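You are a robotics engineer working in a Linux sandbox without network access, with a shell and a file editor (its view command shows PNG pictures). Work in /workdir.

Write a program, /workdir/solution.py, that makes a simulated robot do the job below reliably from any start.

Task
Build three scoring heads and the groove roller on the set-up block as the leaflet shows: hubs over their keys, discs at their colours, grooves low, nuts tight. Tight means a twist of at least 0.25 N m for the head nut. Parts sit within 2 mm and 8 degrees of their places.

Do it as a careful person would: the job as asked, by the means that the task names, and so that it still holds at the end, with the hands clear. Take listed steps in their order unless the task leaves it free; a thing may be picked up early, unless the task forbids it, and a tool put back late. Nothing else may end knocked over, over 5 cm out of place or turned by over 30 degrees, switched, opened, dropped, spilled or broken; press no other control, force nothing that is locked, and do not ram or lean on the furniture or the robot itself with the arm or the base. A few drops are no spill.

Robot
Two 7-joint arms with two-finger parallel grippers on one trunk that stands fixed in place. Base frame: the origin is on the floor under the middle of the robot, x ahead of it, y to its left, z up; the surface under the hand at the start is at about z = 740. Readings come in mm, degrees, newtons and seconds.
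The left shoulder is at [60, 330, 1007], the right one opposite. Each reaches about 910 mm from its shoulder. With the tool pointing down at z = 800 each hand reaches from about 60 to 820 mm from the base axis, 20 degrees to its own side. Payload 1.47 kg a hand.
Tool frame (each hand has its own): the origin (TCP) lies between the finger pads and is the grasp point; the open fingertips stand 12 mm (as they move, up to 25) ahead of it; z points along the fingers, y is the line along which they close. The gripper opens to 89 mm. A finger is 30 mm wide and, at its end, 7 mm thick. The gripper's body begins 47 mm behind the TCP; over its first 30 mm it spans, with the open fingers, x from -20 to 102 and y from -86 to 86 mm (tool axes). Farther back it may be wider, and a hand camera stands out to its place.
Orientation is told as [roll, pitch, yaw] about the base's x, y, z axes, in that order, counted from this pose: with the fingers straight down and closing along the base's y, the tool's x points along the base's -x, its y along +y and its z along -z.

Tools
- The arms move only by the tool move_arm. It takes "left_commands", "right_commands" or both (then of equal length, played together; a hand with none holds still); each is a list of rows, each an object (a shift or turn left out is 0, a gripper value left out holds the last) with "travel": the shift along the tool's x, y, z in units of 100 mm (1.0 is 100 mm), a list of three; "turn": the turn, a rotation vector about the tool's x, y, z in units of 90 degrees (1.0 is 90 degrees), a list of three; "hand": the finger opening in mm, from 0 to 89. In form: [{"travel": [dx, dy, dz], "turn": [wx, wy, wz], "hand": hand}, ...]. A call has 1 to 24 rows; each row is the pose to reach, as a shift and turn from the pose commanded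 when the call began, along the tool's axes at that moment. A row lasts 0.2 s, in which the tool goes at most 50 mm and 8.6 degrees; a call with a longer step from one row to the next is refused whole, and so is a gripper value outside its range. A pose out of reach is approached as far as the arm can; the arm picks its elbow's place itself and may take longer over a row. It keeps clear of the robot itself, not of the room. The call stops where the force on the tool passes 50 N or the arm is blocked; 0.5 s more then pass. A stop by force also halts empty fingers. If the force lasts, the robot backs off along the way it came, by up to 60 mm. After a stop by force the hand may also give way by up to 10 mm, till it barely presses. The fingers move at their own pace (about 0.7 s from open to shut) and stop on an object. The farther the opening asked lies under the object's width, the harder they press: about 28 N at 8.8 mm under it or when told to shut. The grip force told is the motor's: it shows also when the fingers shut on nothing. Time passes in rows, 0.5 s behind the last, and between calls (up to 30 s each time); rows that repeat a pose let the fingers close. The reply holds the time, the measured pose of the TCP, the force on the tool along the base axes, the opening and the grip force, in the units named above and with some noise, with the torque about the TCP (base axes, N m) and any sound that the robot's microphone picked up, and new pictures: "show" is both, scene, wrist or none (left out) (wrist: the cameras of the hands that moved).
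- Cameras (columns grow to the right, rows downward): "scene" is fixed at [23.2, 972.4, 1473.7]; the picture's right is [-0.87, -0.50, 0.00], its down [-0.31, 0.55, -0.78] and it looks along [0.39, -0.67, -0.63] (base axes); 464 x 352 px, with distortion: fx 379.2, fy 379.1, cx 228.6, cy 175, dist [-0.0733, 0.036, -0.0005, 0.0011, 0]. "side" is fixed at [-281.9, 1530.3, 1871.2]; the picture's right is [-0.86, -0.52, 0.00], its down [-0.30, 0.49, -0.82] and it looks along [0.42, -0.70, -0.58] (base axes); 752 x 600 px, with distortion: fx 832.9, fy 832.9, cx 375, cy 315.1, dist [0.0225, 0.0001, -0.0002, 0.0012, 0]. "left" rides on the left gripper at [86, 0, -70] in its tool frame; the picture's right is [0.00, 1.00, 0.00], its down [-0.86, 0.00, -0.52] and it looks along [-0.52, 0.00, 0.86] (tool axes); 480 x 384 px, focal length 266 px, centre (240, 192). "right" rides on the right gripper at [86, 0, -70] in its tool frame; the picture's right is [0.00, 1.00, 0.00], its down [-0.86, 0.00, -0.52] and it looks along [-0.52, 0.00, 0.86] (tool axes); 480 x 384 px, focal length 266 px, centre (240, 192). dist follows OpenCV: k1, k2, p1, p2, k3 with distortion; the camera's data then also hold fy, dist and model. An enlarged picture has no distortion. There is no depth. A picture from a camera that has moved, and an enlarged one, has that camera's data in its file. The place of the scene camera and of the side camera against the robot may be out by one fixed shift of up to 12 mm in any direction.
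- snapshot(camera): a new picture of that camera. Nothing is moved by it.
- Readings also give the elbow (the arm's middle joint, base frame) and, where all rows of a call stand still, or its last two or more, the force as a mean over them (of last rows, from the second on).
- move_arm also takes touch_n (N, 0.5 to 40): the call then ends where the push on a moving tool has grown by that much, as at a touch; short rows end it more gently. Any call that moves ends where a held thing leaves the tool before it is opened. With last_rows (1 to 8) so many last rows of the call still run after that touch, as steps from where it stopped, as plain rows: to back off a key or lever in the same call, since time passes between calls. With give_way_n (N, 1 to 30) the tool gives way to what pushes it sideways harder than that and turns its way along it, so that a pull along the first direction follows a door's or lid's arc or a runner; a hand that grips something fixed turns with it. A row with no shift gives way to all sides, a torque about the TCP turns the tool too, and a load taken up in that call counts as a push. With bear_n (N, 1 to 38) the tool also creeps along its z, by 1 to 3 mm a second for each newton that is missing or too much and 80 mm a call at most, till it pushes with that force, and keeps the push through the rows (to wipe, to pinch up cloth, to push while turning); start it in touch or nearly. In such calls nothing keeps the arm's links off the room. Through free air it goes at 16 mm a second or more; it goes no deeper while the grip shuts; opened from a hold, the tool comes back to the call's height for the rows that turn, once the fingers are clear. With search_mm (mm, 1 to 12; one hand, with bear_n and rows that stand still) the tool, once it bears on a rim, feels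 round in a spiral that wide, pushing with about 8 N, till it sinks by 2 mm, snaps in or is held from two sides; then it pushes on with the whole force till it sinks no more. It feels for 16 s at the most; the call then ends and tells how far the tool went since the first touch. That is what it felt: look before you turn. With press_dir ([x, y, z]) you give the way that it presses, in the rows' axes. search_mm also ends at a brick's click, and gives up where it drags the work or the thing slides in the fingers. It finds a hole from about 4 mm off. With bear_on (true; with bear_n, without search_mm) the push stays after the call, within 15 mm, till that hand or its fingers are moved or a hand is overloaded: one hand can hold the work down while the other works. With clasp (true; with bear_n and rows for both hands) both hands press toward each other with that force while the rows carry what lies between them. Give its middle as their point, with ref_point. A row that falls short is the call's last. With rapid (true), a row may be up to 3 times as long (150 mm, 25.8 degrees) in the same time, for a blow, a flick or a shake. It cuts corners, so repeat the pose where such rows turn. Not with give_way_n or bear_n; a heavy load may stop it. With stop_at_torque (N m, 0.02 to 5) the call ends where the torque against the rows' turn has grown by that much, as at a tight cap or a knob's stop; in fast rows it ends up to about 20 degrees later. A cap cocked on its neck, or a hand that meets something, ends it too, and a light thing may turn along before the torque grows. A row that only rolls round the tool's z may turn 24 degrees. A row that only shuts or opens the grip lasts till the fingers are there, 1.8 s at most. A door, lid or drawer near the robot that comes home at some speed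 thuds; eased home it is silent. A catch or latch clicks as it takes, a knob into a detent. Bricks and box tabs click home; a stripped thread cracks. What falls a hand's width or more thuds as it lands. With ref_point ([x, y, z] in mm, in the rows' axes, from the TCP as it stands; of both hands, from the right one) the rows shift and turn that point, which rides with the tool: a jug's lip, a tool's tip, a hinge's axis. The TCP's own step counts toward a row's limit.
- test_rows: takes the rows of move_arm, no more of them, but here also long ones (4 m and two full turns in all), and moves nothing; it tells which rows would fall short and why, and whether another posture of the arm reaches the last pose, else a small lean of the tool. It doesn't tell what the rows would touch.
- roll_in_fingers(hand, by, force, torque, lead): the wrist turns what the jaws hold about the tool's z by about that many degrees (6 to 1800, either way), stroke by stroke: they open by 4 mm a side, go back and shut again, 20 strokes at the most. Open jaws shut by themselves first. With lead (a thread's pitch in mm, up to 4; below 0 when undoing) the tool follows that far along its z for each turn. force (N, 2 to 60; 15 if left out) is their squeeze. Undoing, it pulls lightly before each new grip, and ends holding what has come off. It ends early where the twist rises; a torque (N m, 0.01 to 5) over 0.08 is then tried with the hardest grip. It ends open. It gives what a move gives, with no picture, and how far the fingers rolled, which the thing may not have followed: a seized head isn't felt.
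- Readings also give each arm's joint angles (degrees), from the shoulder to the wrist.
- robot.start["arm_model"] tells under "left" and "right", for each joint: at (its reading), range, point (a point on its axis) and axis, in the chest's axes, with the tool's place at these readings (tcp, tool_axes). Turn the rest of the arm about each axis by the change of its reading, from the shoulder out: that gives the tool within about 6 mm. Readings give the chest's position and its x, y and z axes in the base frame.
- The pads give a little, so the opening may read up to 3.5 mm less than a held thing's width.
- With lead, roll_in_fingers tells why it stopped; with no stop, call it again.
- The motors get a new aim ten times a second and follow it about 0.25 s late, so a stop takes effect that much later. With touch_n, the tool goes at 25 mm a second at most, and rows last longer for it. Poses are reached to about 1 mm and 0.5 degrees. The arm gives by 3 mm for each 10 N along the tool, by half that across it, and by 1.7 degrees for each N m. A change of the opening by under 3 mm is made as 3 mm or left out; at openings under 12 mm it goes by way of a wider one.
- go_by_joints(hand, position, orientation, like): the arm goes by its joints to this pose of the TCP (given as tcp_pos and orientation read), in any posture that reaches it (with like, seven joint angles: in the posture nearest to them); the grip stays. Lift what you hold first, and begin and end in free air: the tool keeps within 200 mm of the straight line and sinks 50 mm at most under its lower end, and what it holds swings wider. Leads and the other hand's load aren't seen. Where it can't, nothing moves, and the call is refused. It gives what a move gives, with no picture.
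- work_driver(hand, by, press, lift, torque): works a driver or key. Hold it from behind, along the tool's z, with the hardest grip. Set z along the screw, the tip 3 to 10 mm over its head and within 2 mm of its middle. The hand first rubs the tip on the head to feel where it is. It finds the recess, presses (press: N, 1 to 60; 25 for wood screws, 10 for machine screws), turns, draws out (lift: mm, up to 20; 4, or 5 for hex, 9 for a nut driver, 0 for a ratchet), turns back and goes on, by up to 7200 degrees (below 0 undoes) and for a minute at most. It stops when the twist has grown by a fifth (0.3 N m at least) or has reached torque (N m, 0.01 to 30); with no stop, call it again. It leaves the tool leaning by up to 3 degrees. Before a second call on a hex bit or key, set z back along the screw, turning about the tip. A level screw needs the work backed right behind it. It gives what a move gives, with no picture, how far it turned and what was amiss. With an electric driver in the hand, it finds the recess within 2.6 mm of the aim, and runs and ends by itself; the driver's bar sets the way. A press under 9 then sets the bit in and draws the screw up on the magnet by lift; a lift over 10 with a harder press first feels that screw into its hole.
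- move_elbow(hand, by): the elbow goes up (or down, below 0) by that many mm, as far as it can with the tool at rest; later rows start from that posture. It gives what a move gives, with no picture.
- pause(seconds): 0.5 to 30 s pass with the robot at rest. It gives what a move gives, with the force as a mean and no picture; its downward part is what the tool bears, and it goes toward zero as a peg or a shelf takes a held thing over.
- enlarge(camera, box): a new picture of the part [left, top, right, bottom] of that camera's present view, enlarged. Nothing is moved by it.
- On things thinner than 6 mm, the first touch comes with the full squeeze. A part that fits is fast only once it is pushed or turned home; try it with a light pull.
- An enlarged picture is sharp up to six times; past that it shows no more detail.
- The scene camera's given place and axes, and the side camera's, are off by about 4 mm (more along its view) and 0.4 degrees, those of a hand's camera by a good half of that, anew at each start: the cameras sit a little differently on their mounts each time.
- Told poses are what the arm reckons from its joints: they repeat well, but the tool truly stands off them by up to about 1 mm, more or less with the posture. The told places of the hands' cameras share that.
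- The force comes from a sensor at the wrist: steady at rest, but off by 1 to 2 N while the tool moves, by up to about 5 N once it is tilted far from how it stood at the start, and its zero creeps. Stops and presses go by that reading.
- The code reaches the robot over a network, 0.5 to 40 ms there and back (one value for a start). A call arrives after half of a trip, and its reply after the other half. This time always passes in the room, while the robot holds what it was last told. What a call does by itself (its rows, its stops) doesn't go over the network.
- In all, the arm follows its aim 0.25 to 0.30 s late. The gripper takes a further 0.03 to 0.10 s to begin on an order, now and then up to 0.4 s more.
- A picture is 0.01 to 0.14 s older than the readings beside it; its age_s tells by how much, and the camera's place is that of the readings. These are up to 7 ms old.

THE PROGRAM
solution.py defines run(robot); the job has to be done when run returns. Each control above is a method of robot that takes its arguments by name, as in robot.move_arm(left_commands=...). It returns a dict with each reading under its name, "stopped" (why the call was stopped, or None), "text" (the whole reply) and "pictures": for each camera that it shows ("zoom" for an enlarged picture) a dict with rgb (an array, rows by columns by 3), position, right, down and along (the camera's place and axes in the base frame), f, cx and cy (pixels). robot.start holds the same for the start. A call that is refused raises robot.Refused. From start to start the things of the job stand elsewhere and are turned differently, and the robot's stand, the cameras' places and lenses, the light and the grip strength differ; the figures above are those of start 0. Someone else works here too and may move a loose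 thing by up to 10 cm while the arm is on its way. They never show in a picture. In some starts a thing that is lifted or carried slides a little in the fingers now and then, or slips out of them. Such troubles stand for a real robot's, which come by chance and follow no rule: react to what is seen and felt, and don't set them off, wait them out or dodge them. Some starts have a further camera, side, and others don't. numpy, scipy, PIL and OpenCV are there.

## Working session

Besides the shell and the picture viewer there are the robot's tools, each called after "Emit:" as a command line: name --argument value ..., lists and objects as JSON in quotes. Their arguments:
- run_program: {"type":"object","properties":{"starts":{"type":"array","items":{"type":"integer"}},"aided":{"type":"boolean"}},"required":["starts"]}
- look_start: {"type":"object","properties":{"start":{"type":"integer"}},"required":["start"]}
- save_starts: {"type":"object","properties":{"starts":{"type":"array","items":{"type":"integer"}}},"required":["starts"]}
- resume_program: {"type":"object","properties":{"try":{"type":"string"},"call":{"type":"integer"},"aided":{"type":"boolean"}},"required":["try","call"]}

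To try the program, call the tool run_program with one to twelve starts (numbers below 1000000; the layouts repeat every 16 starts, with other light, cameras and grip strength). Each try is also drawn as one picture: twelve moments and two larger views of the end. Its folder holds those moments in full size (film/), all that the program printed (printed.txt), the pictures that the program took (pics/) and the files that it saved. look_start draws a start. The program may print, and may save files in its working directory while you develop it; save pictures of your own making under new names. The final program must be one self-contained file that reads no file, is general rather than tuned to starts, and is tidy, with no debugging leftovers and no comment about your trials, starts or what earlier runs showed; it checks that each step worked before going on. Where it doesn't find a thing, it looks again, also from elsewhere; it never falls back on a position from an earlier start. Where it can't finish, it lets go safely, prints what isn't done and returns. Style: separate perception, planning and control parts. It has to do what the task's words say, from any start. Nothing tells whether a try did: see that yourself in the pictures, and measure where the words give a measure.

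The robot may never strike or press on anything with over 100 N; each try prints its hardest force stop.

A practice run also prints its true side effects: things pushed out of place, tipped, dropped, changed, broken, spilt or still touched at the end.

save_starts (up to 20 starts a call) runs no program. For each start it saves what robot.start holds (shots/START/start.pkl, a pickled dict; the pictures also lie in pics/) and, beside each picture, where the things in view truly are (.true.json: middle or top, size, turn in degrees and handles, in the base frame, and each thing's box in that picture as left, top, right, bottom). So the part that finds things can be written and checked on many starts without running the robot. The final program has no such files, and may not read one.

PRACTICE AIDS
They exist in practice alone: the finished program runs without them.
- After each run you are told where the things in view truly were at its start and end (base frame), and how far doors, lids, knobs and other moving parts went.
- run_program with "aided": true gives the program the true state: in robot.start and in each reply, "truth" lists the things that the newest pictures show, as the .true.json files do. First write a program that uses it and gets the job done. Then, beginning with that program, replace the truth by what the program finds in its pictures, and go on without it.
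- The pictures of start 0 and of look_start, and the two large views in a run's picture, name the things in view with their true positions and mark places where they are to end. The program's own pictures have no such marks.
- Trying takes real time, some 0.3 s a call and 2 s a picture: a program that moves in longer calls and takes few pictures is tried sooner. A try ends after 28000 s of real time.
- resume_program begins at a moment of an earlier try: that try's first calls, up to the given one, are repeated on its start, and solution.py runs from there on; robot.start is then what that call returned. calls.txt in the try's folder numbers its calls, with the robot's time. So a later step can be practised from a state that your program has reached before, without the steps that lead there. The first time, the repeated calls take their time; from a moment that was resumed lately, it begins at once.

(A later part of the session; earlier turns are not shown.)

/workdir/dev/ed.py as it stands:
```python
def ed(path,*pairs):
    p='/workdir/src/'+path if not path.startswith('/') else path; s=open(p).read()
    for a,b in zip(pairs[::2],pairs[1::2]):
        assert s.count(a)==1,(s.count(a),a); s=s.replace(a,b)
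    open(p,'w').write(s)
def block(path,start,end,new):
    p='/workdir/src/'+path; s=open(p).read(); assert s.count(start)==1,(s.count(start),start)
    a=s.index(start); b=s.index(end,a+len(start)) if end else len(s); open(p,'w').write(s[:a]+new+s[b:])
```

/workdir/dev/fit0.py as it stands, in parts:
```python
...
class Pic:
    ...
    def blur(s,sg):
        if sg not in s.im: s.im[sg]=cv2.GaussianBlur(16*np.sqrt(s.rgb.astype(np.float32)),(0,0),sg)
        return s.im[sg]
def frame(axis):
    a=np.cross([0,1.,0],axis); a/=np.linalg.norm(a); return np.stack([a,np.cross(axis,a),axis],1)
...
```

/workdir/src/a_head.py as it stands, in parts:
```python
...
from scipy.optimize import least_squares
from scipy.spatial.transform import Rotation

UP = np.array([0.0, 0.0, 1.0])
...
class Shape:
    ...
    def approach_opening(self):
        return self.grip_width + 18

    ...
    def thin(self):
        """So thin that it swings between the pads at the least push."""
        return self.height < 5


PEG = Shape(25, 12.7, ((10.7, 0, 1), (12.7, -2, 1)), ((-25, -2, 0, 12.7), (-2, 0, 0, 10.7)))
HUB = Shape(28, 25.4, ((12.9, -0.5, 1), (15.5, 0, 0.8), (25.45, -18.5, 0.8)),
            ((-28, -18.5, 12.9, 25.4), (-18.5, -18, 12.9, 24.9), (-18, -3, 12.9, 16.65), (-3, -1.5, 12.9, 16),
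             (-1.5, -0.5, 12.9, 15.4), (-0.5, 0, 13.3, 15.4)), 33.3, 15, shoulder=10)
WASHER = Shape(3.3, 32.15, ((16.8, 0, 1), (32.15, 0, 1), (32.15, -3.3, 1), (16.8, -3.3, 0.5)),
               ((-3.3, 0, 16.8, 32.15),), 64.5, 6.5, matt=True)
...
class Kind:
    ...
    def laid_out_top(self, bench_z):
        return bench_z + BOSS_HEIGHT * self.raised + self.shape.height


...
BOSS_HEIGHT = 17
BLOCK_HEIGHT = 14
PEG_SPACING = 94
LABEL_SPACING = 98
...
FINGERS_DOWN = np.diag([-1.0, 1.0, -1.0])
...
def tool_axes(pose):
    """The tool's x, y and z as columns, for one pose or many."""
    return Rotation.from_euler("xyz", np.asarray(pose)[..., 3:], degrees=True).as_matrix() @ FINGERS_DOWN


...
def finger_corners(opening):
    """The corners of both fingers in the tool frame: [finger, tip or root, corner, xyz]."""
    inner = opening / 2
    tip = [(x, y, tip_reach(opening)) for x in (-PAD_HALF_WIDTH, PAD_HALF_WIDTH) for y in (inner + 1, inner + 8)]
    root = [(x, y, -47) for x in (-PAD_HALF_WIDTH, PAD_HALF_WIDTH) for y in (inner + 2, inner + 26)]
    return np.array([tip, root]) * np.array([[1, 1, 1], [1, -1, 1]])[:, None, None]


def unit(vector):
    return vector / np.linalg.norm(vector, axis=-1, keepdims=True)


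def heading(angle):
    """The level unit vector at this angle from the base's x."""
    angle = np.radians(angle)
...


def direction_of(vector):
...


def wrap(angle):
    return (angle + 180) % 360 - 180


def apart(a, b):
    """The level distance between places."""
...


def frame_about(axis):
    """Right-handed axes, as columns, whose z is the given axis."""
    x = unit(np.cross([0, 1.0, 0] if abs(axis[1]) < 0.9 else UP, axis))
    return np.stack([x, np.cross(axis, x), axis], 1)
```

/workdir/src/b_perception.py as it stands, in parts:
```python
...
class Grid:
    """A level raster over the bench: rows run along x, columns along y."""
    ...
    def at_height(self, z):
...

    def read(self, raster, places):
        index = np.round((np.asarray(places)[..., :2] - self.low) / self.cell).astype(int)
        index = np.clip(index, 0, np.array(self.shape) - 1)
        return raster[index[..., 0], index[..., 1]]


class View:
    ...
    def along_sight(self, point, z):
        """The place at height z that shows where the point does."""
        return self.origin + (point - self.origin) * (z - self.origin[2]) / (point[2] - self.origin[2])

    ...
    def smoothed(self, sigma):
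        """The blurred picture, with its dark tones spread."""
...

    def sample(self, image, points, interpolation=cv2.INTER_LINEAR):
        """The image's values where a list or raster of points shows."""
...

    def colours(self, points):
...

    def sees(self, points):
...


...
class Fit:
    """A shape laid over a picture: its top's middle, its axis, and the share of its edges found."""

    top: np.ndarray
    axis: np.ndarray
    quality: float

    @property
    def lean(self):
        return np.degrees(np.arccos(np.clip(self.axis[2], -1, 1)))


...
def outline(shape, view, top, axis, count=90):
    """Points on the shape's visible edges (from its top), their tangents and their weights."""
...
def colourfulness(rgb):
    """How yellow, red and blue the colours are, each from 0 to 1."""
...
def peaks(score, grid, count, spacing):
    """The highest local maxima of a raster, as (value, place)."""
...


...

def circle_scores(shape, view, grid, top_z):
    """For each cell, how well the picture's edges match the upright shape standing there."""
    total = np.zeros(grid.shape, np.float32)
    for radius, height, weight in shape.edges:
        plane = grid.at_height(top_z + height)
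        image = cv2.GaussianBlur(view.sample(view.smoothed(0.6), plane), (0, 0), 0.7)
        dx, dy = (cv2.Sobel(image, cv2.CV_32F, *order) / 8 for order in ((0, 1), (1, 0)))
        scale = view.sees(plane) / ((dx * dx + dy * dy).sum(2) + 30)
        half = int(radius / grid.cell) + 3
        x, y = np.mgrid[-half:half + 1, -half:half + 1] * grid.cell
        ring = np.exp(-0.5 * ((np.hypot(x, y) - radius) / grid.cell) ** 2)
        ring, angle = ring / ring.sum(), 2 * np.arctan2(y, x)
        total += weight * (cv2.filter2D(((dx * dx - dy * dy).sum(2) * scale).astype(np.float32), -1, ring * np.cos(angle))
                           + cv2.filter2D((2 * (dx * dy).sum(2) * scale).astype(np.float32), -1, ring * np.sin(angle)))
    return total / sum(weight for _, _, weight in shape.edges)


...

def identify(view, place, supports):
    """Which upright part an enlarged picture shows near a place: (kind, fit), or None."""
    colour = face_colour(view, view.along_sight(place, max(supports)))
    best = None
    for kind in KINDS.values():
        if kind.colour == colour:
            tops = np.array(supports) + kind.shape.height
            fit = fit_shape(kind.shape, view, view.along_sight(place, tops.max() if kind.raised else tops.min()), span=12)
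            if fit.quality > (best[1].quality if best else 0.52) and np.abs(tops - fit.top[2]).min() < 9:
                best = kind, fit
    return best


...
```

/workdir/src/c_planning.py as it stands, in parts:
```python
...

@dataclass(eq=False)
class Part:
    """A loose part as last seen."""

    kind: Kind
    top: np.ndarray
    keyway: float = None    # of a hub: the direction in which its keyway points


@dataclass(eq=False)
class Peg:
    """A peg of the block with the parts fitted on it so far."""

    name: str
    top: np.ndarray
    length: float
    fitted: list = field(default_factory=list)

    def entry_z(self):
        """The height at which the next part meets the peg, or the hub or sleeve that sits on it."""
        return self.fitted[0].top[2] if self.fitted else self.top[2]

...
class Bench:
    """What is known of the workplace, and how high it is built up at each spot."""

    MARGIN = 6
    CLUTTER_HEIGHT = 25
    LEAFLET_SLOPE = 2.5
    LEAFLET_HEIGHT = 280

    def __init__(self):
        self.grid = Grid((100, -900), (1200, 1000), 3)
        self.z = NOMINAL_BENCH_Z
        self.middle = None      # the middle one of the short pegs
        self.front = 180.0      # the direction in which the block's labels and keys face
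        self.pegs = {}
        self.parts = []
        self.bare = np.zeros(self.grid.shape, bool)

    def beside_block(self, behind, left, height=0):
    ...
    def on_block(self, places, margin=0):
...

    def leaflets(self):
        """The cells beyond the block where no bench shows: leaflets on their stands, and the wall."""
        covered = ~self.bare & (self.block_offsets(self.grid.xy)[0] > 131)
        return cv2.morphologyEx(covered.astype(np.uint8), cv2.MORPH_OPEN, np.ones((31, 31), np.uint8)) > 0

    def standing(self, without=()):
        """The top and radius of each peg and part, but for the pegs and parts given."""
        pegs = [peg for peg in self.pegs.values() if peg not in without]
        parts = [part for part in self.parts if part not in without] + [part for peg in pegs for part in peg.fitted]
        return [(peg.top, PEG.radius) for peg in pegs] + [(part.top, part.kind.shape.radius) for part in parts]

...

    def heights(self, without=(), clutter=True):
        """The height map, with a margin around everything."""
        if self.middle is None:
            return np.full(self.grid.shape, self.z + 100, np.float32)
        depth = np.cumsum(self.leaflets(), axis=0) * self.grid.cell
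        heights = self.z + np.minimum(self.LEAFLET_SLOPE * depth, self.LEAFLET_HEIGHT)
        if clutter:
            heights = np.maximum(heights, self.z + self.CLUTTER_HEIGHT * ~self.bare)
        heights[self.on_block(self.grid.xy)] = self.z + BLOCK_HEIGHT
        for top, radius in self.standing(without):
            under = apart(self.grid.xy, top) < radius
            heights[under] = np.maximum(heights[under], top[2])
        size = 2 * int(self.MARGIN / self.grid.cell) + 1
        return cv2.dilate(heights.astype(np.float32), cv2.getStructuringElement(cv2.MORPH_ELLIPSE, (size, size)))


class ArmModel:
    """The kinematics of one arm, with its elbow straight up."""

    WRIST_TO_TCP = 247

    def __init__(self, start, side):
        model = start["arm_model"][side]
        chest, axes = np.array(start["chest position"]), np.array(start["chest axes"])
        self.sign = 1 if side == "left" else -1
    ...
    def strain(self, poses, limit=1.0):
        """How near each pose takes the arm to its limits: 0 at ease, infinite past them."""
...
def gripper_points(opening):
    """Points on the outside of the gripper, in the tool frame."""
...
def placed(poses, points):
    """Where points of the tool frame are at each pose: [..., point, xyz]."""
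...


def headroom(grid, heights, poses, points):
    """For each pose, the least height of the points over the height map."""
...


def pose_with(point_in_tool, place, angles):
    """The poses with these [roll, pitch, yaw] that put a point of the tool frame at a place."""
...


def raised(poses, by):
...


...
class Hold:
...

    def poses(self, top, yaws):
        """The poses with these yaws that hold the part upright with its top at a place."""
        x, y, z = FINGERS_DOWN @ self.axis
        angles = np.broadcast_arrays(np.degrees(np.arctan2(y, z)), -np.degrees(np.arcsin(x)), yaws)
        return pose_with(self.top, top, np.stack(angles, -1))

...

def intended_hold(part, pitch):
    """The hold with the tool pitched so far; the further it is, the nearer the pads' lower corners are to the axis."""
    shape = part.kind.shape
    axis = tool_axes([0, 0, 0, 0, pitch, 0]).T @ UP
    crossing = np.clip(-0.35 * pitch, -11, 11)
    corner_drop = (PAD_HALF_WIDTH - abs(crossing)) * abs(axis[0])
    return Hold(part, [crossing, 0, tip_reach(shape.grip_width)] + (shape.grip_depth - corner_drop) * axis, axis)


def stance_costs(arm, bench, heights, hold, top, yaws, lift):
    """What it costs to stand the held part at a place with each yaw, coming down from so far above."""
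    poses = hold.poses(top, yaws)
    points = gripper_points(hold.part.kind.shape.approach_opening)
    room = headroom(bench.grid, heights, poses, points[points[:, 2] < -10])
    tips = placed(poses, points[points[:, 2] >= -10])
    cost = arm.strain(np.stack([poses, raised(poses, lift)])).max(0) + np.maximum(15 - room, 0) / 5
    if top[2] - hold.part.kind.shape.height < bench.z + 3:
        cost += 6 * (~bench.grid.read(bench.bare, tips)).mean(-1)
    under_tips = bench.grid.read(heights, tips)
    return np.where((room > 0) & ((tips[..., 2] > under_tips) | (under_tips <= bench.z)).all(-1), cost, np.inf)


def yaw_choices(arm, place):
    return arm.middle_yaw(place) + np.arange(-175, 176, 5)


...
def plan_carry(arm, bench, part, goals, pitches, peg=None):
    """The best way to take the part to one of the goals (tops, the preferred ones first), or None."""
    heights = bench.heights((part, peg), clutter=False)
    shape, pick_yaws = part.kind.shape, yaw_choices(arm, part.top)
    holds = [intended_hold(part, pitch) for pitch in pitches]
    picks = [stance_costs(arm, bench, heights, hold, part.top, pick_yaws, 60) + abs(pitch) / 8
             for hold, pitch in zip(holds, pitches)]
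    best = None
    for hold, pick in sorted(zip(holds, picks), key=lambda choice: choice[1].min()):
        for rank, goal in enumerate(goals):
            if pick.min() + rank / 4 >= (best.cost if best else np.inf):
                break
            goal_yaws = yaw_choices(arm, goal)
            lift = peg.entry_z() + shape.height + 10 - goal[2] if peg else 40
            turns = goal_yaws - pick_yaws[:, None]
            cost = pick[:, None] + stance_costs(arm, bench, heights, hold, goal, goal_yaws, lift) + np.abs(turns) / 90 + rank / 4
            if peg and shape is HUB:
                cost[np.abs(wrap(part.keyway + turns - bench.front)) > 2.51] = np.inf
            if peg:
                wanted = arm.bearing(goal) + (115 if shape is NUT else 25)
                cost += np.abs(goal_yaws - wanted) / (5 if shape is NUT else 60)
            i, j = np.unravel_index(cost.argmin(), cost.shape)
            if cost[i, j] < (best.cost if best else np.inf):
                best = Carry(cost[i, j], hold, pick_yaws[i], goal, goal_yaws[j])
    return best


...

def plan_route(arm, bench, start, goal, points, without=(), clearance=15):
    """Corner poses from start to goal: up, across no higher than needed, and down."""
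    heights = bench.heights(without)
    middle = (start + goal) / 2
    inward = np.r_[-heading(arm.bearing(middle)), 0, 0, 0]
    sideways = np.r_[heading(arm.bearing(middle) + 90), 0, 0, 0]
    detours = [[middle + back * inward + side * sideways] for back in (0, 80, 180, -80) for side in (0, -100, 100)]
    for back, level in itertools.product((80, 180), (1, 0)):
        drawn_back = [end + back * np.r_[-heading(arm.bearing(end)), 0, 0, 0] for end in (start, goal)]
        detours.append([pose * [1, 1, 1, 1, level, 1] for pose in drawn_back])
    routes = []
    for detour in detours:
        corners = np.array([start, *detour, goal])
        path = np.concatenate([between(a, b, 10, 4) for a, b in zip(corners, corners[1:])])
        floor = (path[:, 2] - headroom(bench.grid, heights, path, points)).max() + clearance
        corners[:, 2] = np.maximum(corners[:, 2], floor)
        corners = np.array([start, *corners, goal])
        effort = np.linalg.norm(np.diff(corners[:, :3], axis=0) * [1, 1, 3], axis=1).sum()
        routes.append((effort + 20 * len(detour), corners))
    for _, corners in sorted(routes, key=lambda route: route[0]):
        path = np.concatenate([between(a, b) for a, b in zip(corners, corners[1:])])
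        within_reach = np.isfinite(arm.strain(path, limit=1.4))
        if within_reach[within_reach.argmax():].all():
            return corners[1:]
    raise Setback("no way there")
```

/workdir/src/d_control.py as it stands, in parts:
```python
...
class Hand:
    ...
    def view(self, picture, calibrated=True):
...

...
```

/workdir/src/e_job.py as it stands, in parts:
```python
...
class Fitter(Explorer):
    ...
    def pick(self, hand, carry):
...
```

View /workdir/runs/016_start22/film.png

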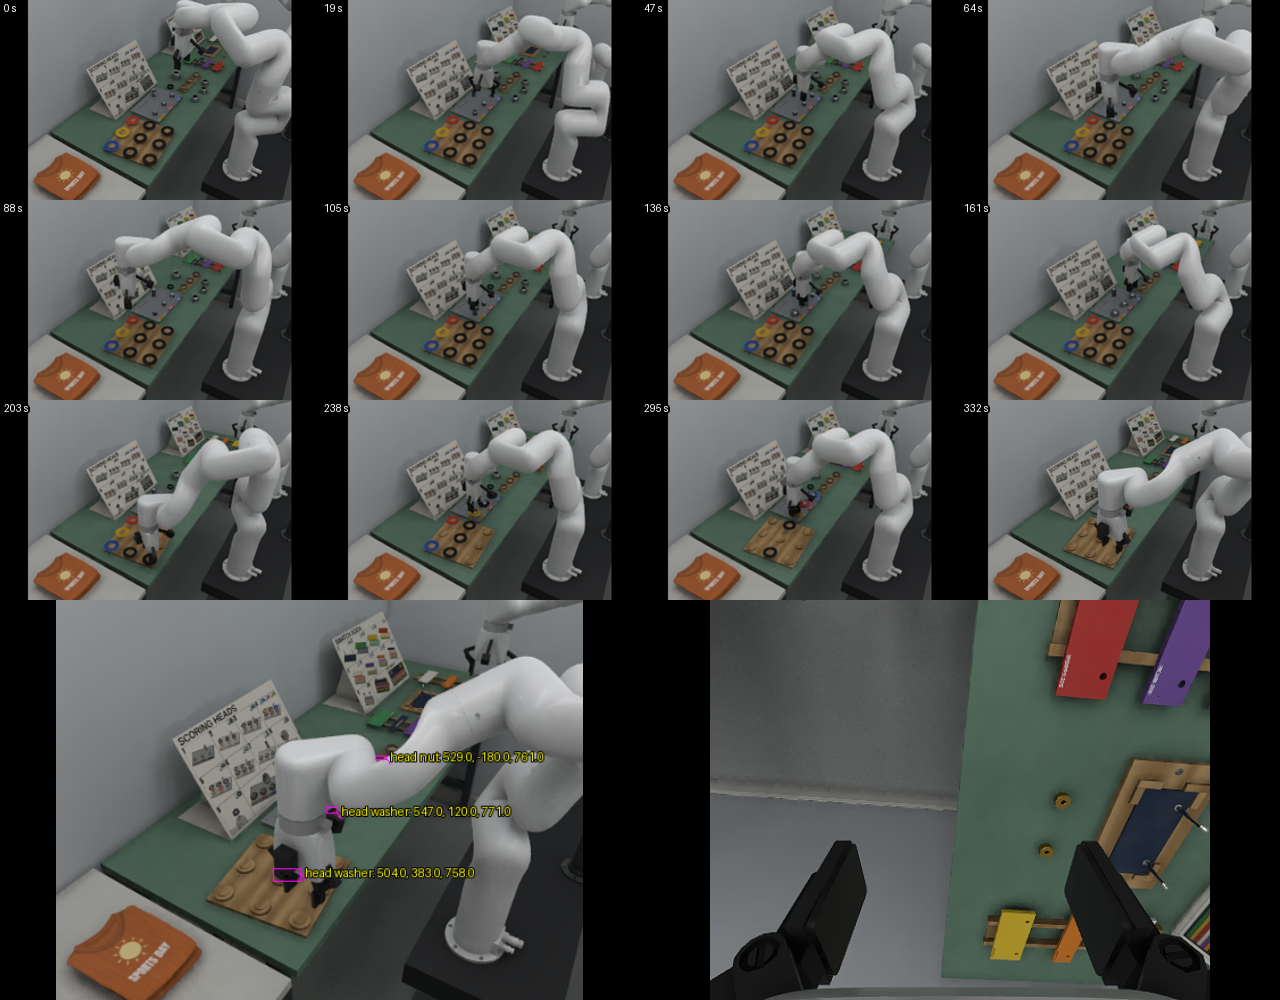

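```bash
cd /workdir && cp -r src /tmp/src_016 && grep -n -B3 -A22 "no longer" runs/016_start2/log.txt | cut -c1-170 | grep -vE "identify|keyway_dir" | head -16; cat > /tmp/e3.py <<'E'
exec(open('/workdir/dev/ed.py').read())
ed('a_head.py','return self.grip_width + 18','return self.grip_width + 12',
'from scipy.spatial.transform','from scipy.sparse.csgraph import dijkstra\nfrom scipy.spatial.transform',
'''        return self.height < 5
''','''        return self.height < 5

    def rims(self, axis):
        """Points around its tubes' ends, from its top, when its axis points this way."""
        rings = [outer * heading(np.arange(0, 360, 20)) + height * UP
                 for low, high, _, outer in self.solids for height in (low, high)]
        return np.concatenate(rings) @ frame_about(axis).T
''',
'BLOCK_HEIGHT = 14\n','BOSS_RADIUS = 22\nBLOCK_HEIGHT = 14\n')
block('a_head.py','def frame_about(axis):',None,'''def lean_of(axis):
    return np.degrees(np.arccos(np.clip(axis[2], -1, 1)))


def frame_about(axis):
    """The base's axes, as columns, after the shortest turn that lays z along the given axis."""
    return Rotation.from_rotvec(lean_of(axis) * heading(direction_of(axis) + 90), degrees=True).as_matrix()


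''')
ed('b_perception.py','''    quality: float

    @property
    def lean(self):
        return np.degrees(np.arccos(np.clip(self.axis[2], -1, 1)))
''','''    quality: float
''','''    def read(self, raster, places):''','''    def brush(self, radius):
        size = 2 * int(radius / self.cell) + 1
        return cv2.getStructuringElement(cv2.MORPH_ELLIPSE, (size, size))

    def read(self, raster, places):''')
block('b_perception.py','def circle_scores(','def identify(','''def edge_directions(view, plane):
    """The picture's edges laid on a plane: their doubled angle as a complex number, zero where there is none."""
    image = cv2.GaussianBlur(view.sample(view.smoothed(0.6), plane), (0, 0), 0.7)
    dx, dy = (cv2.Sobel(image, cv2.CV_32F, *order) / 8 for order in ((0, 1), (1, 0)))
    return ((dx + 1j * dy) ** 2).sum(2) * view.sees(plane) / ((dx * dx + dy * dy).sum(2) + 30)


def match_outline(edges, offsets, tangents, weights):
    """For each cell, how well the edges follow an outline laid around it; offsets are in cells."""
    half = int(np.abs(offsets).max()) + 4
    stamp = np.zeros((2 * half + 1, 2 * half + 1), complex)
    np.add.at(stamp, tuple(np.round(offsets[:, :2] + half).astype(int).T),
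              -weights * np.exp(2j * np.radians(direction_of(tangents))) / weights.sum())
    return sum(cv2.filter2D(np.float32(part(edges)), -1, cv2.GaussianBlur(np.float32(part(stamp)), (0, 0), 0.9),
                            borderType=cv2.BORDER_CONSTANT) for part in (np.real, np.imag))


def circle_scores(shape, view, grid, top_z):
    """For each cell, how well the picture's edges match the upright shape standing there."""
    circle = heading(np.arange(0, 360, 2))
    scores = [match_outline(edge_directions(view, grid.at_height(top_z + height)), circle * radius / grid.cell,
                            np.cross(UP, circle), np.ones(len(circle))) for radius, height, _ in shape.edges]
    return np.average(scores, axis=0, weights=[weight for _, _, weight in shape.edges]).astype(np.float32)


def likely_places(view, grid, bench_z, kinds):
    """Where a wide picture may show upright parts of these kinds: their tops, likeliest first."""
    found = []
    for shape, top_z in {(kind.shape, kind.laid_out_top(bench_z)) for kind in kinds}:
        found += [(score, np.r_[place, top_z]) for score, place in peaks(circle_scores(shape, view, grid, top_z), grid, 14, 30)]
    return [top for score, top in sorted(found, key=lambda item: -item[0]) if score > 0.36]


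def axis_choices(greatest_lean, step=8):
    """Directions spread evenly around the upright."""
    return [np.cos(np.radians(lean)) * UP + np.sin(np.radians(lean)) * heading(azimuth)
            for lean in range(0, greatest_lean + 1, step)
            for azimuth in np.linspace(0, 360, int(360 * np.sin(np.radians(lean)) / step) + 1, endpoint=False)]


def likely_poses(shape, view, place, span, floors):
    """Ways in which a shape may lie around a place, resting at one of the floors' heights; likeliest first."""
    grid = Grid(place[:2] - span - 50, place[:2] + span + 50, 1.2)
    edges = edge_directions(view, grid.at_height(place[2]))
    allowed = apart(grid.xy, place) < span
    guesses = []
    for axis, floor in itertools.product(axis_choices(48 if shape.thin else 120), floors):
        top = view.along_sight(place, floor - shape.rims(axis)[:, 2].min())
        points, tangents, weights = outline(shape, view, top, axis, 72)
        if axis @ unit(view.origin - top) < 0.3 or len(points) < 50:
            continue
        here, ahead = (view.along_sight(top + points + shift, place[2]) for shift in (0, tangents))
        score = match_outline(edges, (here - place) / grid.cell, ahead - here, weights) * allowed
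        guesses += [Fit(view.along_sight(np.r_[spot, place[2]], top[2]), axis, value * (1 - lean_of(axis) / 600))
                    for value, spot in peaks(score, grid, 6, 20)]
    return sorted(guesses, key=lambda guess: -guess.quality)


def face_colour(view, top, axis=UP):
    """The colour of the disc whose middle this is, or None if there is no disc."""
    face = top + 26 * heading(np.arange(0, 360, 10)) @ frame_about(axis).T
    amounts = {name: np.percentile(amount, 30) for name, amount in colourfulness(view.colours(face)).items()}
    name = max(amounts, key=amounts.get)
    return name if amounts[name] > 0.12 else None


''')
ed('b_perception.py','''        """The place at height z that shows where the point does."""
        return self.origin + (point - self.origin) * (z - self.origin[2]) / (point[2] - self.origin[2])''',
'''        """The place at height z that shows where the point does."""
        return self.origin + (point - self.origin) * (z - self.origin[2]) / (point[..., 2:] - self.origin[2])''')

block('c_planning.py','@dataclass(eq=False)\nclass Part','@dataclass(eq=False)\nclass Peg','''@dataclass(eq=False)
class Part:
    """A part as last seen."""

    kind: Kind
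    top: np.ndarray
    axis: np.ndarray = field(default_factory=UP.copy)
    keyway: float = None    # of a hub: the direction of its keyway, were it stood upright
    on_boss: bool = False

    def lowest_z(self):
        return self.top[2] + self.kind.shape.rims(self.axis)[:, 2].min()

    def bulk(self):
        """The top and the radius of an upright cylinder around it."""
        rims = self.top + self.kind.shape.rims(self.axis)
        middle = self.top - self.axis * self.kind.shape.height / 2
        return np.r_[middle[:2], rims[:, 2].max()], apart(rims, middle).max()


''')
ed('c_planning.py','''    MARGIN = 6
''','','''        self.parts = []
''','''        self.parts = []
        self.bosses = []
''','[(part.top, part.kind.shape.radius) for part in parts]','[part.bulk() for part in parts]',
'''    def leaflets(self):''','''    def supports(self, place):
        """The heights at which a part may rest flat at a place."""
        return self.z + np.array([BLOCK_HEIGHT] if self.on_block(place) else [0, BOSS_HEIGHT])

    def leaflets(self):''')
block('c_planning.py','    def heights(self','class ArmModel','''    def heights(self, without=(), clutter=True, margin=6):
        """The height map, with a margin around everything."""
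        if self.middle is None:
            return np.full(self.grid.shape, self.z + 100, np.float32)
        depth = np.cumsum(self.leaflets(), axis=0) * self.grid.cell
        heights = self.z + np.minimum(self.LEAFLET_SLOPE * depth, self.LEAFLET_HEIGHT)
        if clutter:
            heights = np.maximum(heights, self.z + self.CLUTTER_HEIGHT * ~self.bare)
        heights[self.on_block(self.grid.xy)] = self.z + BLOCK_HEIGHT
        for top, radius in self.standing(without) + [(top, BOSS_RADIUS) for top in self.bosses]:
            under = apart(self.grid.xy, top) < radius
            heights[under] = np.maximum(heights[under], top[2])
        return cv2.dilate(heights.astype(np.float32), self.grid.brush(margin))

    def harm(self, radius):
        """How bad each spot is for a part of this radius to fall on: flat ground is best, other parts are worst."""
        block = self.on_block(self.grid.xy)
        taken = np.any([apart(self.grid.xy, top) < size for top, size in self.standing()], axis=0)
        off_bench, off_block, near_things = (cv2.dilate(mask.astype(np.float32), self.grid.brush(radius + 6))
                                             for mask in (block | ~self.bare, ~block, taken))
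        return cv2.blur(1 + 3 * off_bench * off_block + 12 * near_things, (7, 7))


''')
block('c_planning.py','    def poses(self, top, yaws):','def intended_hold','''    def poses(self, top, yaws, axis=UP):
        """The poses that hold the part with its top at a place; the yaws are those it would have upright."""
        x, y, z = FINGERS_DOWN @ self.axis
        upright = np.stack(np.broadcast_arrays(np.degrees(np.arctan2(y, z)), -np.degrees(np.arcsin(x)), yaws), -1)
        turned = Rotation.from_matrix(frame_about(axis)) * Rotation.from_euler("xyz", upright, degrees=True)
        return pose_with(self.top, top, upright + wrap(turned.as_euler("xyz", degrees=True) - upright))

    def grasps(self, yaws):
        """The poses that take the part where it is, with the fingertips no lower than what it rests on."""
        part = self.part
        poses = self.poses(part.top, yaws, part.axis)
        if not part.on_boss:
            tips = placed(poses, finger_corners(part.kind.shape.grip_width)[:, 0].reshape(-1, 3))
            poses[..., 2] += np.maximum(part.lowest_z() - 0.7 - tips[..., 2].min(-1), 0)
        return poses

    def keyway_at_yaw_zero(self):
        return direction_of(tool_axes(self.poses(self.part.top, 0.0)) @ self.keyway)

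    def points(self):
        """Points on the part's outside, in the tool frame."""
        rims = self.part.kind.shape.rims(self.axis)
        return self.top + np.concatenate([rims, (rims + np.outer(rims @ self.axis, self.axis)) / 2])


''')
block('c_planning.py','def stance_costs(','def yaw_choices','''def stance_costs(arm, bench, heights, shape, poses, lift):
    """What it costs to stand at each pose with the fingers open around a shape, coming down from so far above."""
    points = gripper_points(shape.approach_opening)
    room = headroom(bench.grid, heights, poses, points[points[:, 2] < -10])
    tips = placed(poses, points[points[:, 2] >= -10])
    on_clutter = (tips[..., 2] < bench.z + 10) & ~bench.grid.read(bench.bare, tips)
    cost = np.maximum(15 - room, 0) / 5 + 12 * on_clutter.mean(-1) + np.abs(poses[:, 3]) / 3
    possible = (room > 0) & (tips[..., 2] > bench.grid.read(heights, tips) - 1).all(-1) & (np.abs(poses[:, 3]) < 25)
    cost[~possible] = np.inf
    if possible.any():
        cost[possible] += arm.strain(np.stack([poses[possible], raised(poses[possible], lift)])).max(0)
    return cost


''')
ed('c_planning.py','heights = bench.heights((part, peg), clutter=False)\n','heights = bench.heights((part,), clutter=False, margin=3)\n',
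'stance_costs(arm, bench, heights, hold, part.top, pick_yaws, 60)','stance_costs(arm, bench, heights, shape, hold.grasps(pick_yaws), 60)',
'''            cost = pick[:, None] + stance_costs(arm, bench, heights, hold, goal, goal_yaws, lift) + np.abs(turns) / 90 + rank / 4
''','''            release = raised(hold.poses(goal, goal_yaws), (lift - 12 if peg else 4) * shape.thin)
            cost = pick[:, None] + stance_costs(arm, bench, heights, shape, release, lift) + np.abs(turns) / 90 + rank / 4
''')
open('/workdir/src/c_planning.py','a').write('''def least_harmful_path(arm, bench, radius, start, goal):
    """The level corners from start to goal between which a part that slipped would come to least harm."""
    lattice = Grid(np.minimum(start, goal) - 100, np.maximum(start, goal) + 100, 20).xy.reshape(-1, 2)
    reach = max(apart(start, arm.shoulder), apart(goal, arm.shoulder), 600)
    nodes = np.vstack([start, goal, lattice[apart(lattice, arm.shoulder) < reach]])
    lengths = apart(nodes[:, None], nodes)
    costs = np.zeros(lengths.shape)
    i, j = np.nonzero(lengths < 75)
    costs[i, j] = bench.grid.read(bench.harm(radius), np.linspace(nodes[i], nodes[j], 9)).mean(0) * lengths[i, j] + 4
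    onward = dijkstra(costs, indices=1, return_predecessors=True)[1]
    order = [0]
    while onward[order[-1]] >= 0:
        order.append(onward[order[-1]])
    return nodes[order]


def plan_low_route(arm, bench, hold, start, goal, clearance=6):
    """Poses that carry a part from start to goal close over the ground, so that it cannot fall far."""
    shape = hold.part.kind.shape
    corners = least_harmful_path(arm, bench, shape.radius, *placed(np.array([start, goal]), hold.top[None])[:, 0, :2])
    along = np.r_[0, np.cumsum(apart(corners[1:], corners[:-1]))]
    shares = np.linspace(0, 1, 2 + int(max(along[-1] / 10, np.linalg.norm(goal[3:] - start[3:]) / 5)))
    tops = np.stack([*(np.interp(shares * along[-1], along, corners[:, k]) for k in (0, 1)), 0 * shares], -1)
    poses = pose_with(hold.top, tops, start[3:] + np.outer(shares, goal[3:] - start[3:]))
    points = np.vstack([gripper_points(shape.grip_width), hold.points()])
    needed = poses[:, 2] - headroom(bench.grid, bench.heights(), poses, points) + clearance
    steps_away = np.abs(np.subtract.outer(np.arange(len(poses)), np.arange(len(poses))))
    poses[:, 2] = (needed - 20 * np.maximum(steps_away - 1, 0)).max(1)
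    within_reach = np.isfinite(arm.strain(poses, limit=1.4))
    if len(corners) < 2 or not within_reach[within_reach.argmax():].all():
        return plan_route(arm, bench, start, goal, points, clearance)
    return np.vstack([poses, goal])


''')
ed('c_planning.py','points, without=(), clearance=15):','points, clearance, lowest=0):','heights = bench.heights(without)\n    middle','heights = np.maximum(bench.heights(), lowest)\n    middle')
E
python3 /tmp/e3.py
```

```text
87-  90  129.1  >pick  left carry c2.7 hub[492.3 -204.0 767.8] key43 hold[0.0 0.0 9.8] ax[0.000 0.000 -1.000] yaw219 -> [597.0 70.4 781.8] yaw-6
88-  91  130.8     ~move_elbow left hand out of reach, approached as far as the arm can: row 1
89-  94  138.3   sight  left hub [492.3 -204.0 767.8] = (V46, fit[486.5 -213.1 767.3] lean0.0 q0.07) 
90:  94  138.3   !pick  Setback('the hub is no longer where it was')
91-  96  140.6  plan_carry   hub[555.3 -373.9 767.8] key-77 ([597.0 70.4 781.8]) (0, -8, -15, 10) red-peg = None 
92-  96  140.6  >hand_over  hub[555.3 -373.9 767.8] key-77 red-peg
93-  96  140.6   >calibrate_right 
94- 105  160.3      ~move_elbow right hand out of reach, approached as far as the arm can: row 1
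95- 108  165.7      ~move_elbow right hand out of reach, approached as far as the arm can: row 1
96- 113  176.6    solve_mount ((part, V47, [700.4 -298.0 764.3]), (part, V48, [700.0 -299.8 764.7]), (part, V49, [698.4 -299.3 765.4]), (part, V50, [698.8 -297.2 765.0]))
97- 113  176.6    solve_mount ((part, V47, [700.4 -298.0 764.3]), (part, V48, [700.0 -299.8 764.7]), (part, V49, [698.4 -299.3 765.4]), (part, V50, [698.8 -297.2 765.0]))
98- 113  176.6   plan_carry   hub[555.3 -373.9 767.8] key-77 ([562.0 -111.0 767.8], [529.0 -147.0 767.8], [484.0 -138.0 767.8], [439.0 -156.0 767.8]) (0, -8, -15, 10) = c
99- 113  176.6   >pick  right carry c0.0 hub[555.3 -373.9 767.8] key-77 hold[0.0 0.0 9.8] ax[0.000 0.000 -1.000] yaw-250 -> [562.0 -111.0 767.8] yaw-251
100- 114  178.4      ~move_elbow right hand out of reach, approached as far as the arm can: row 1
101- 117  186.4    sight  right hub [555.3 -373.9 767.8] = (V53, fit[556.6 -376.8 769.0] lean0.0 q0.78) 
103- 117  186.4    note  hub[555.3 -373.9 767.8] key-77 V53 fit[556.6 -376.8 769.0] lean0.0 q0.78 = None 
```

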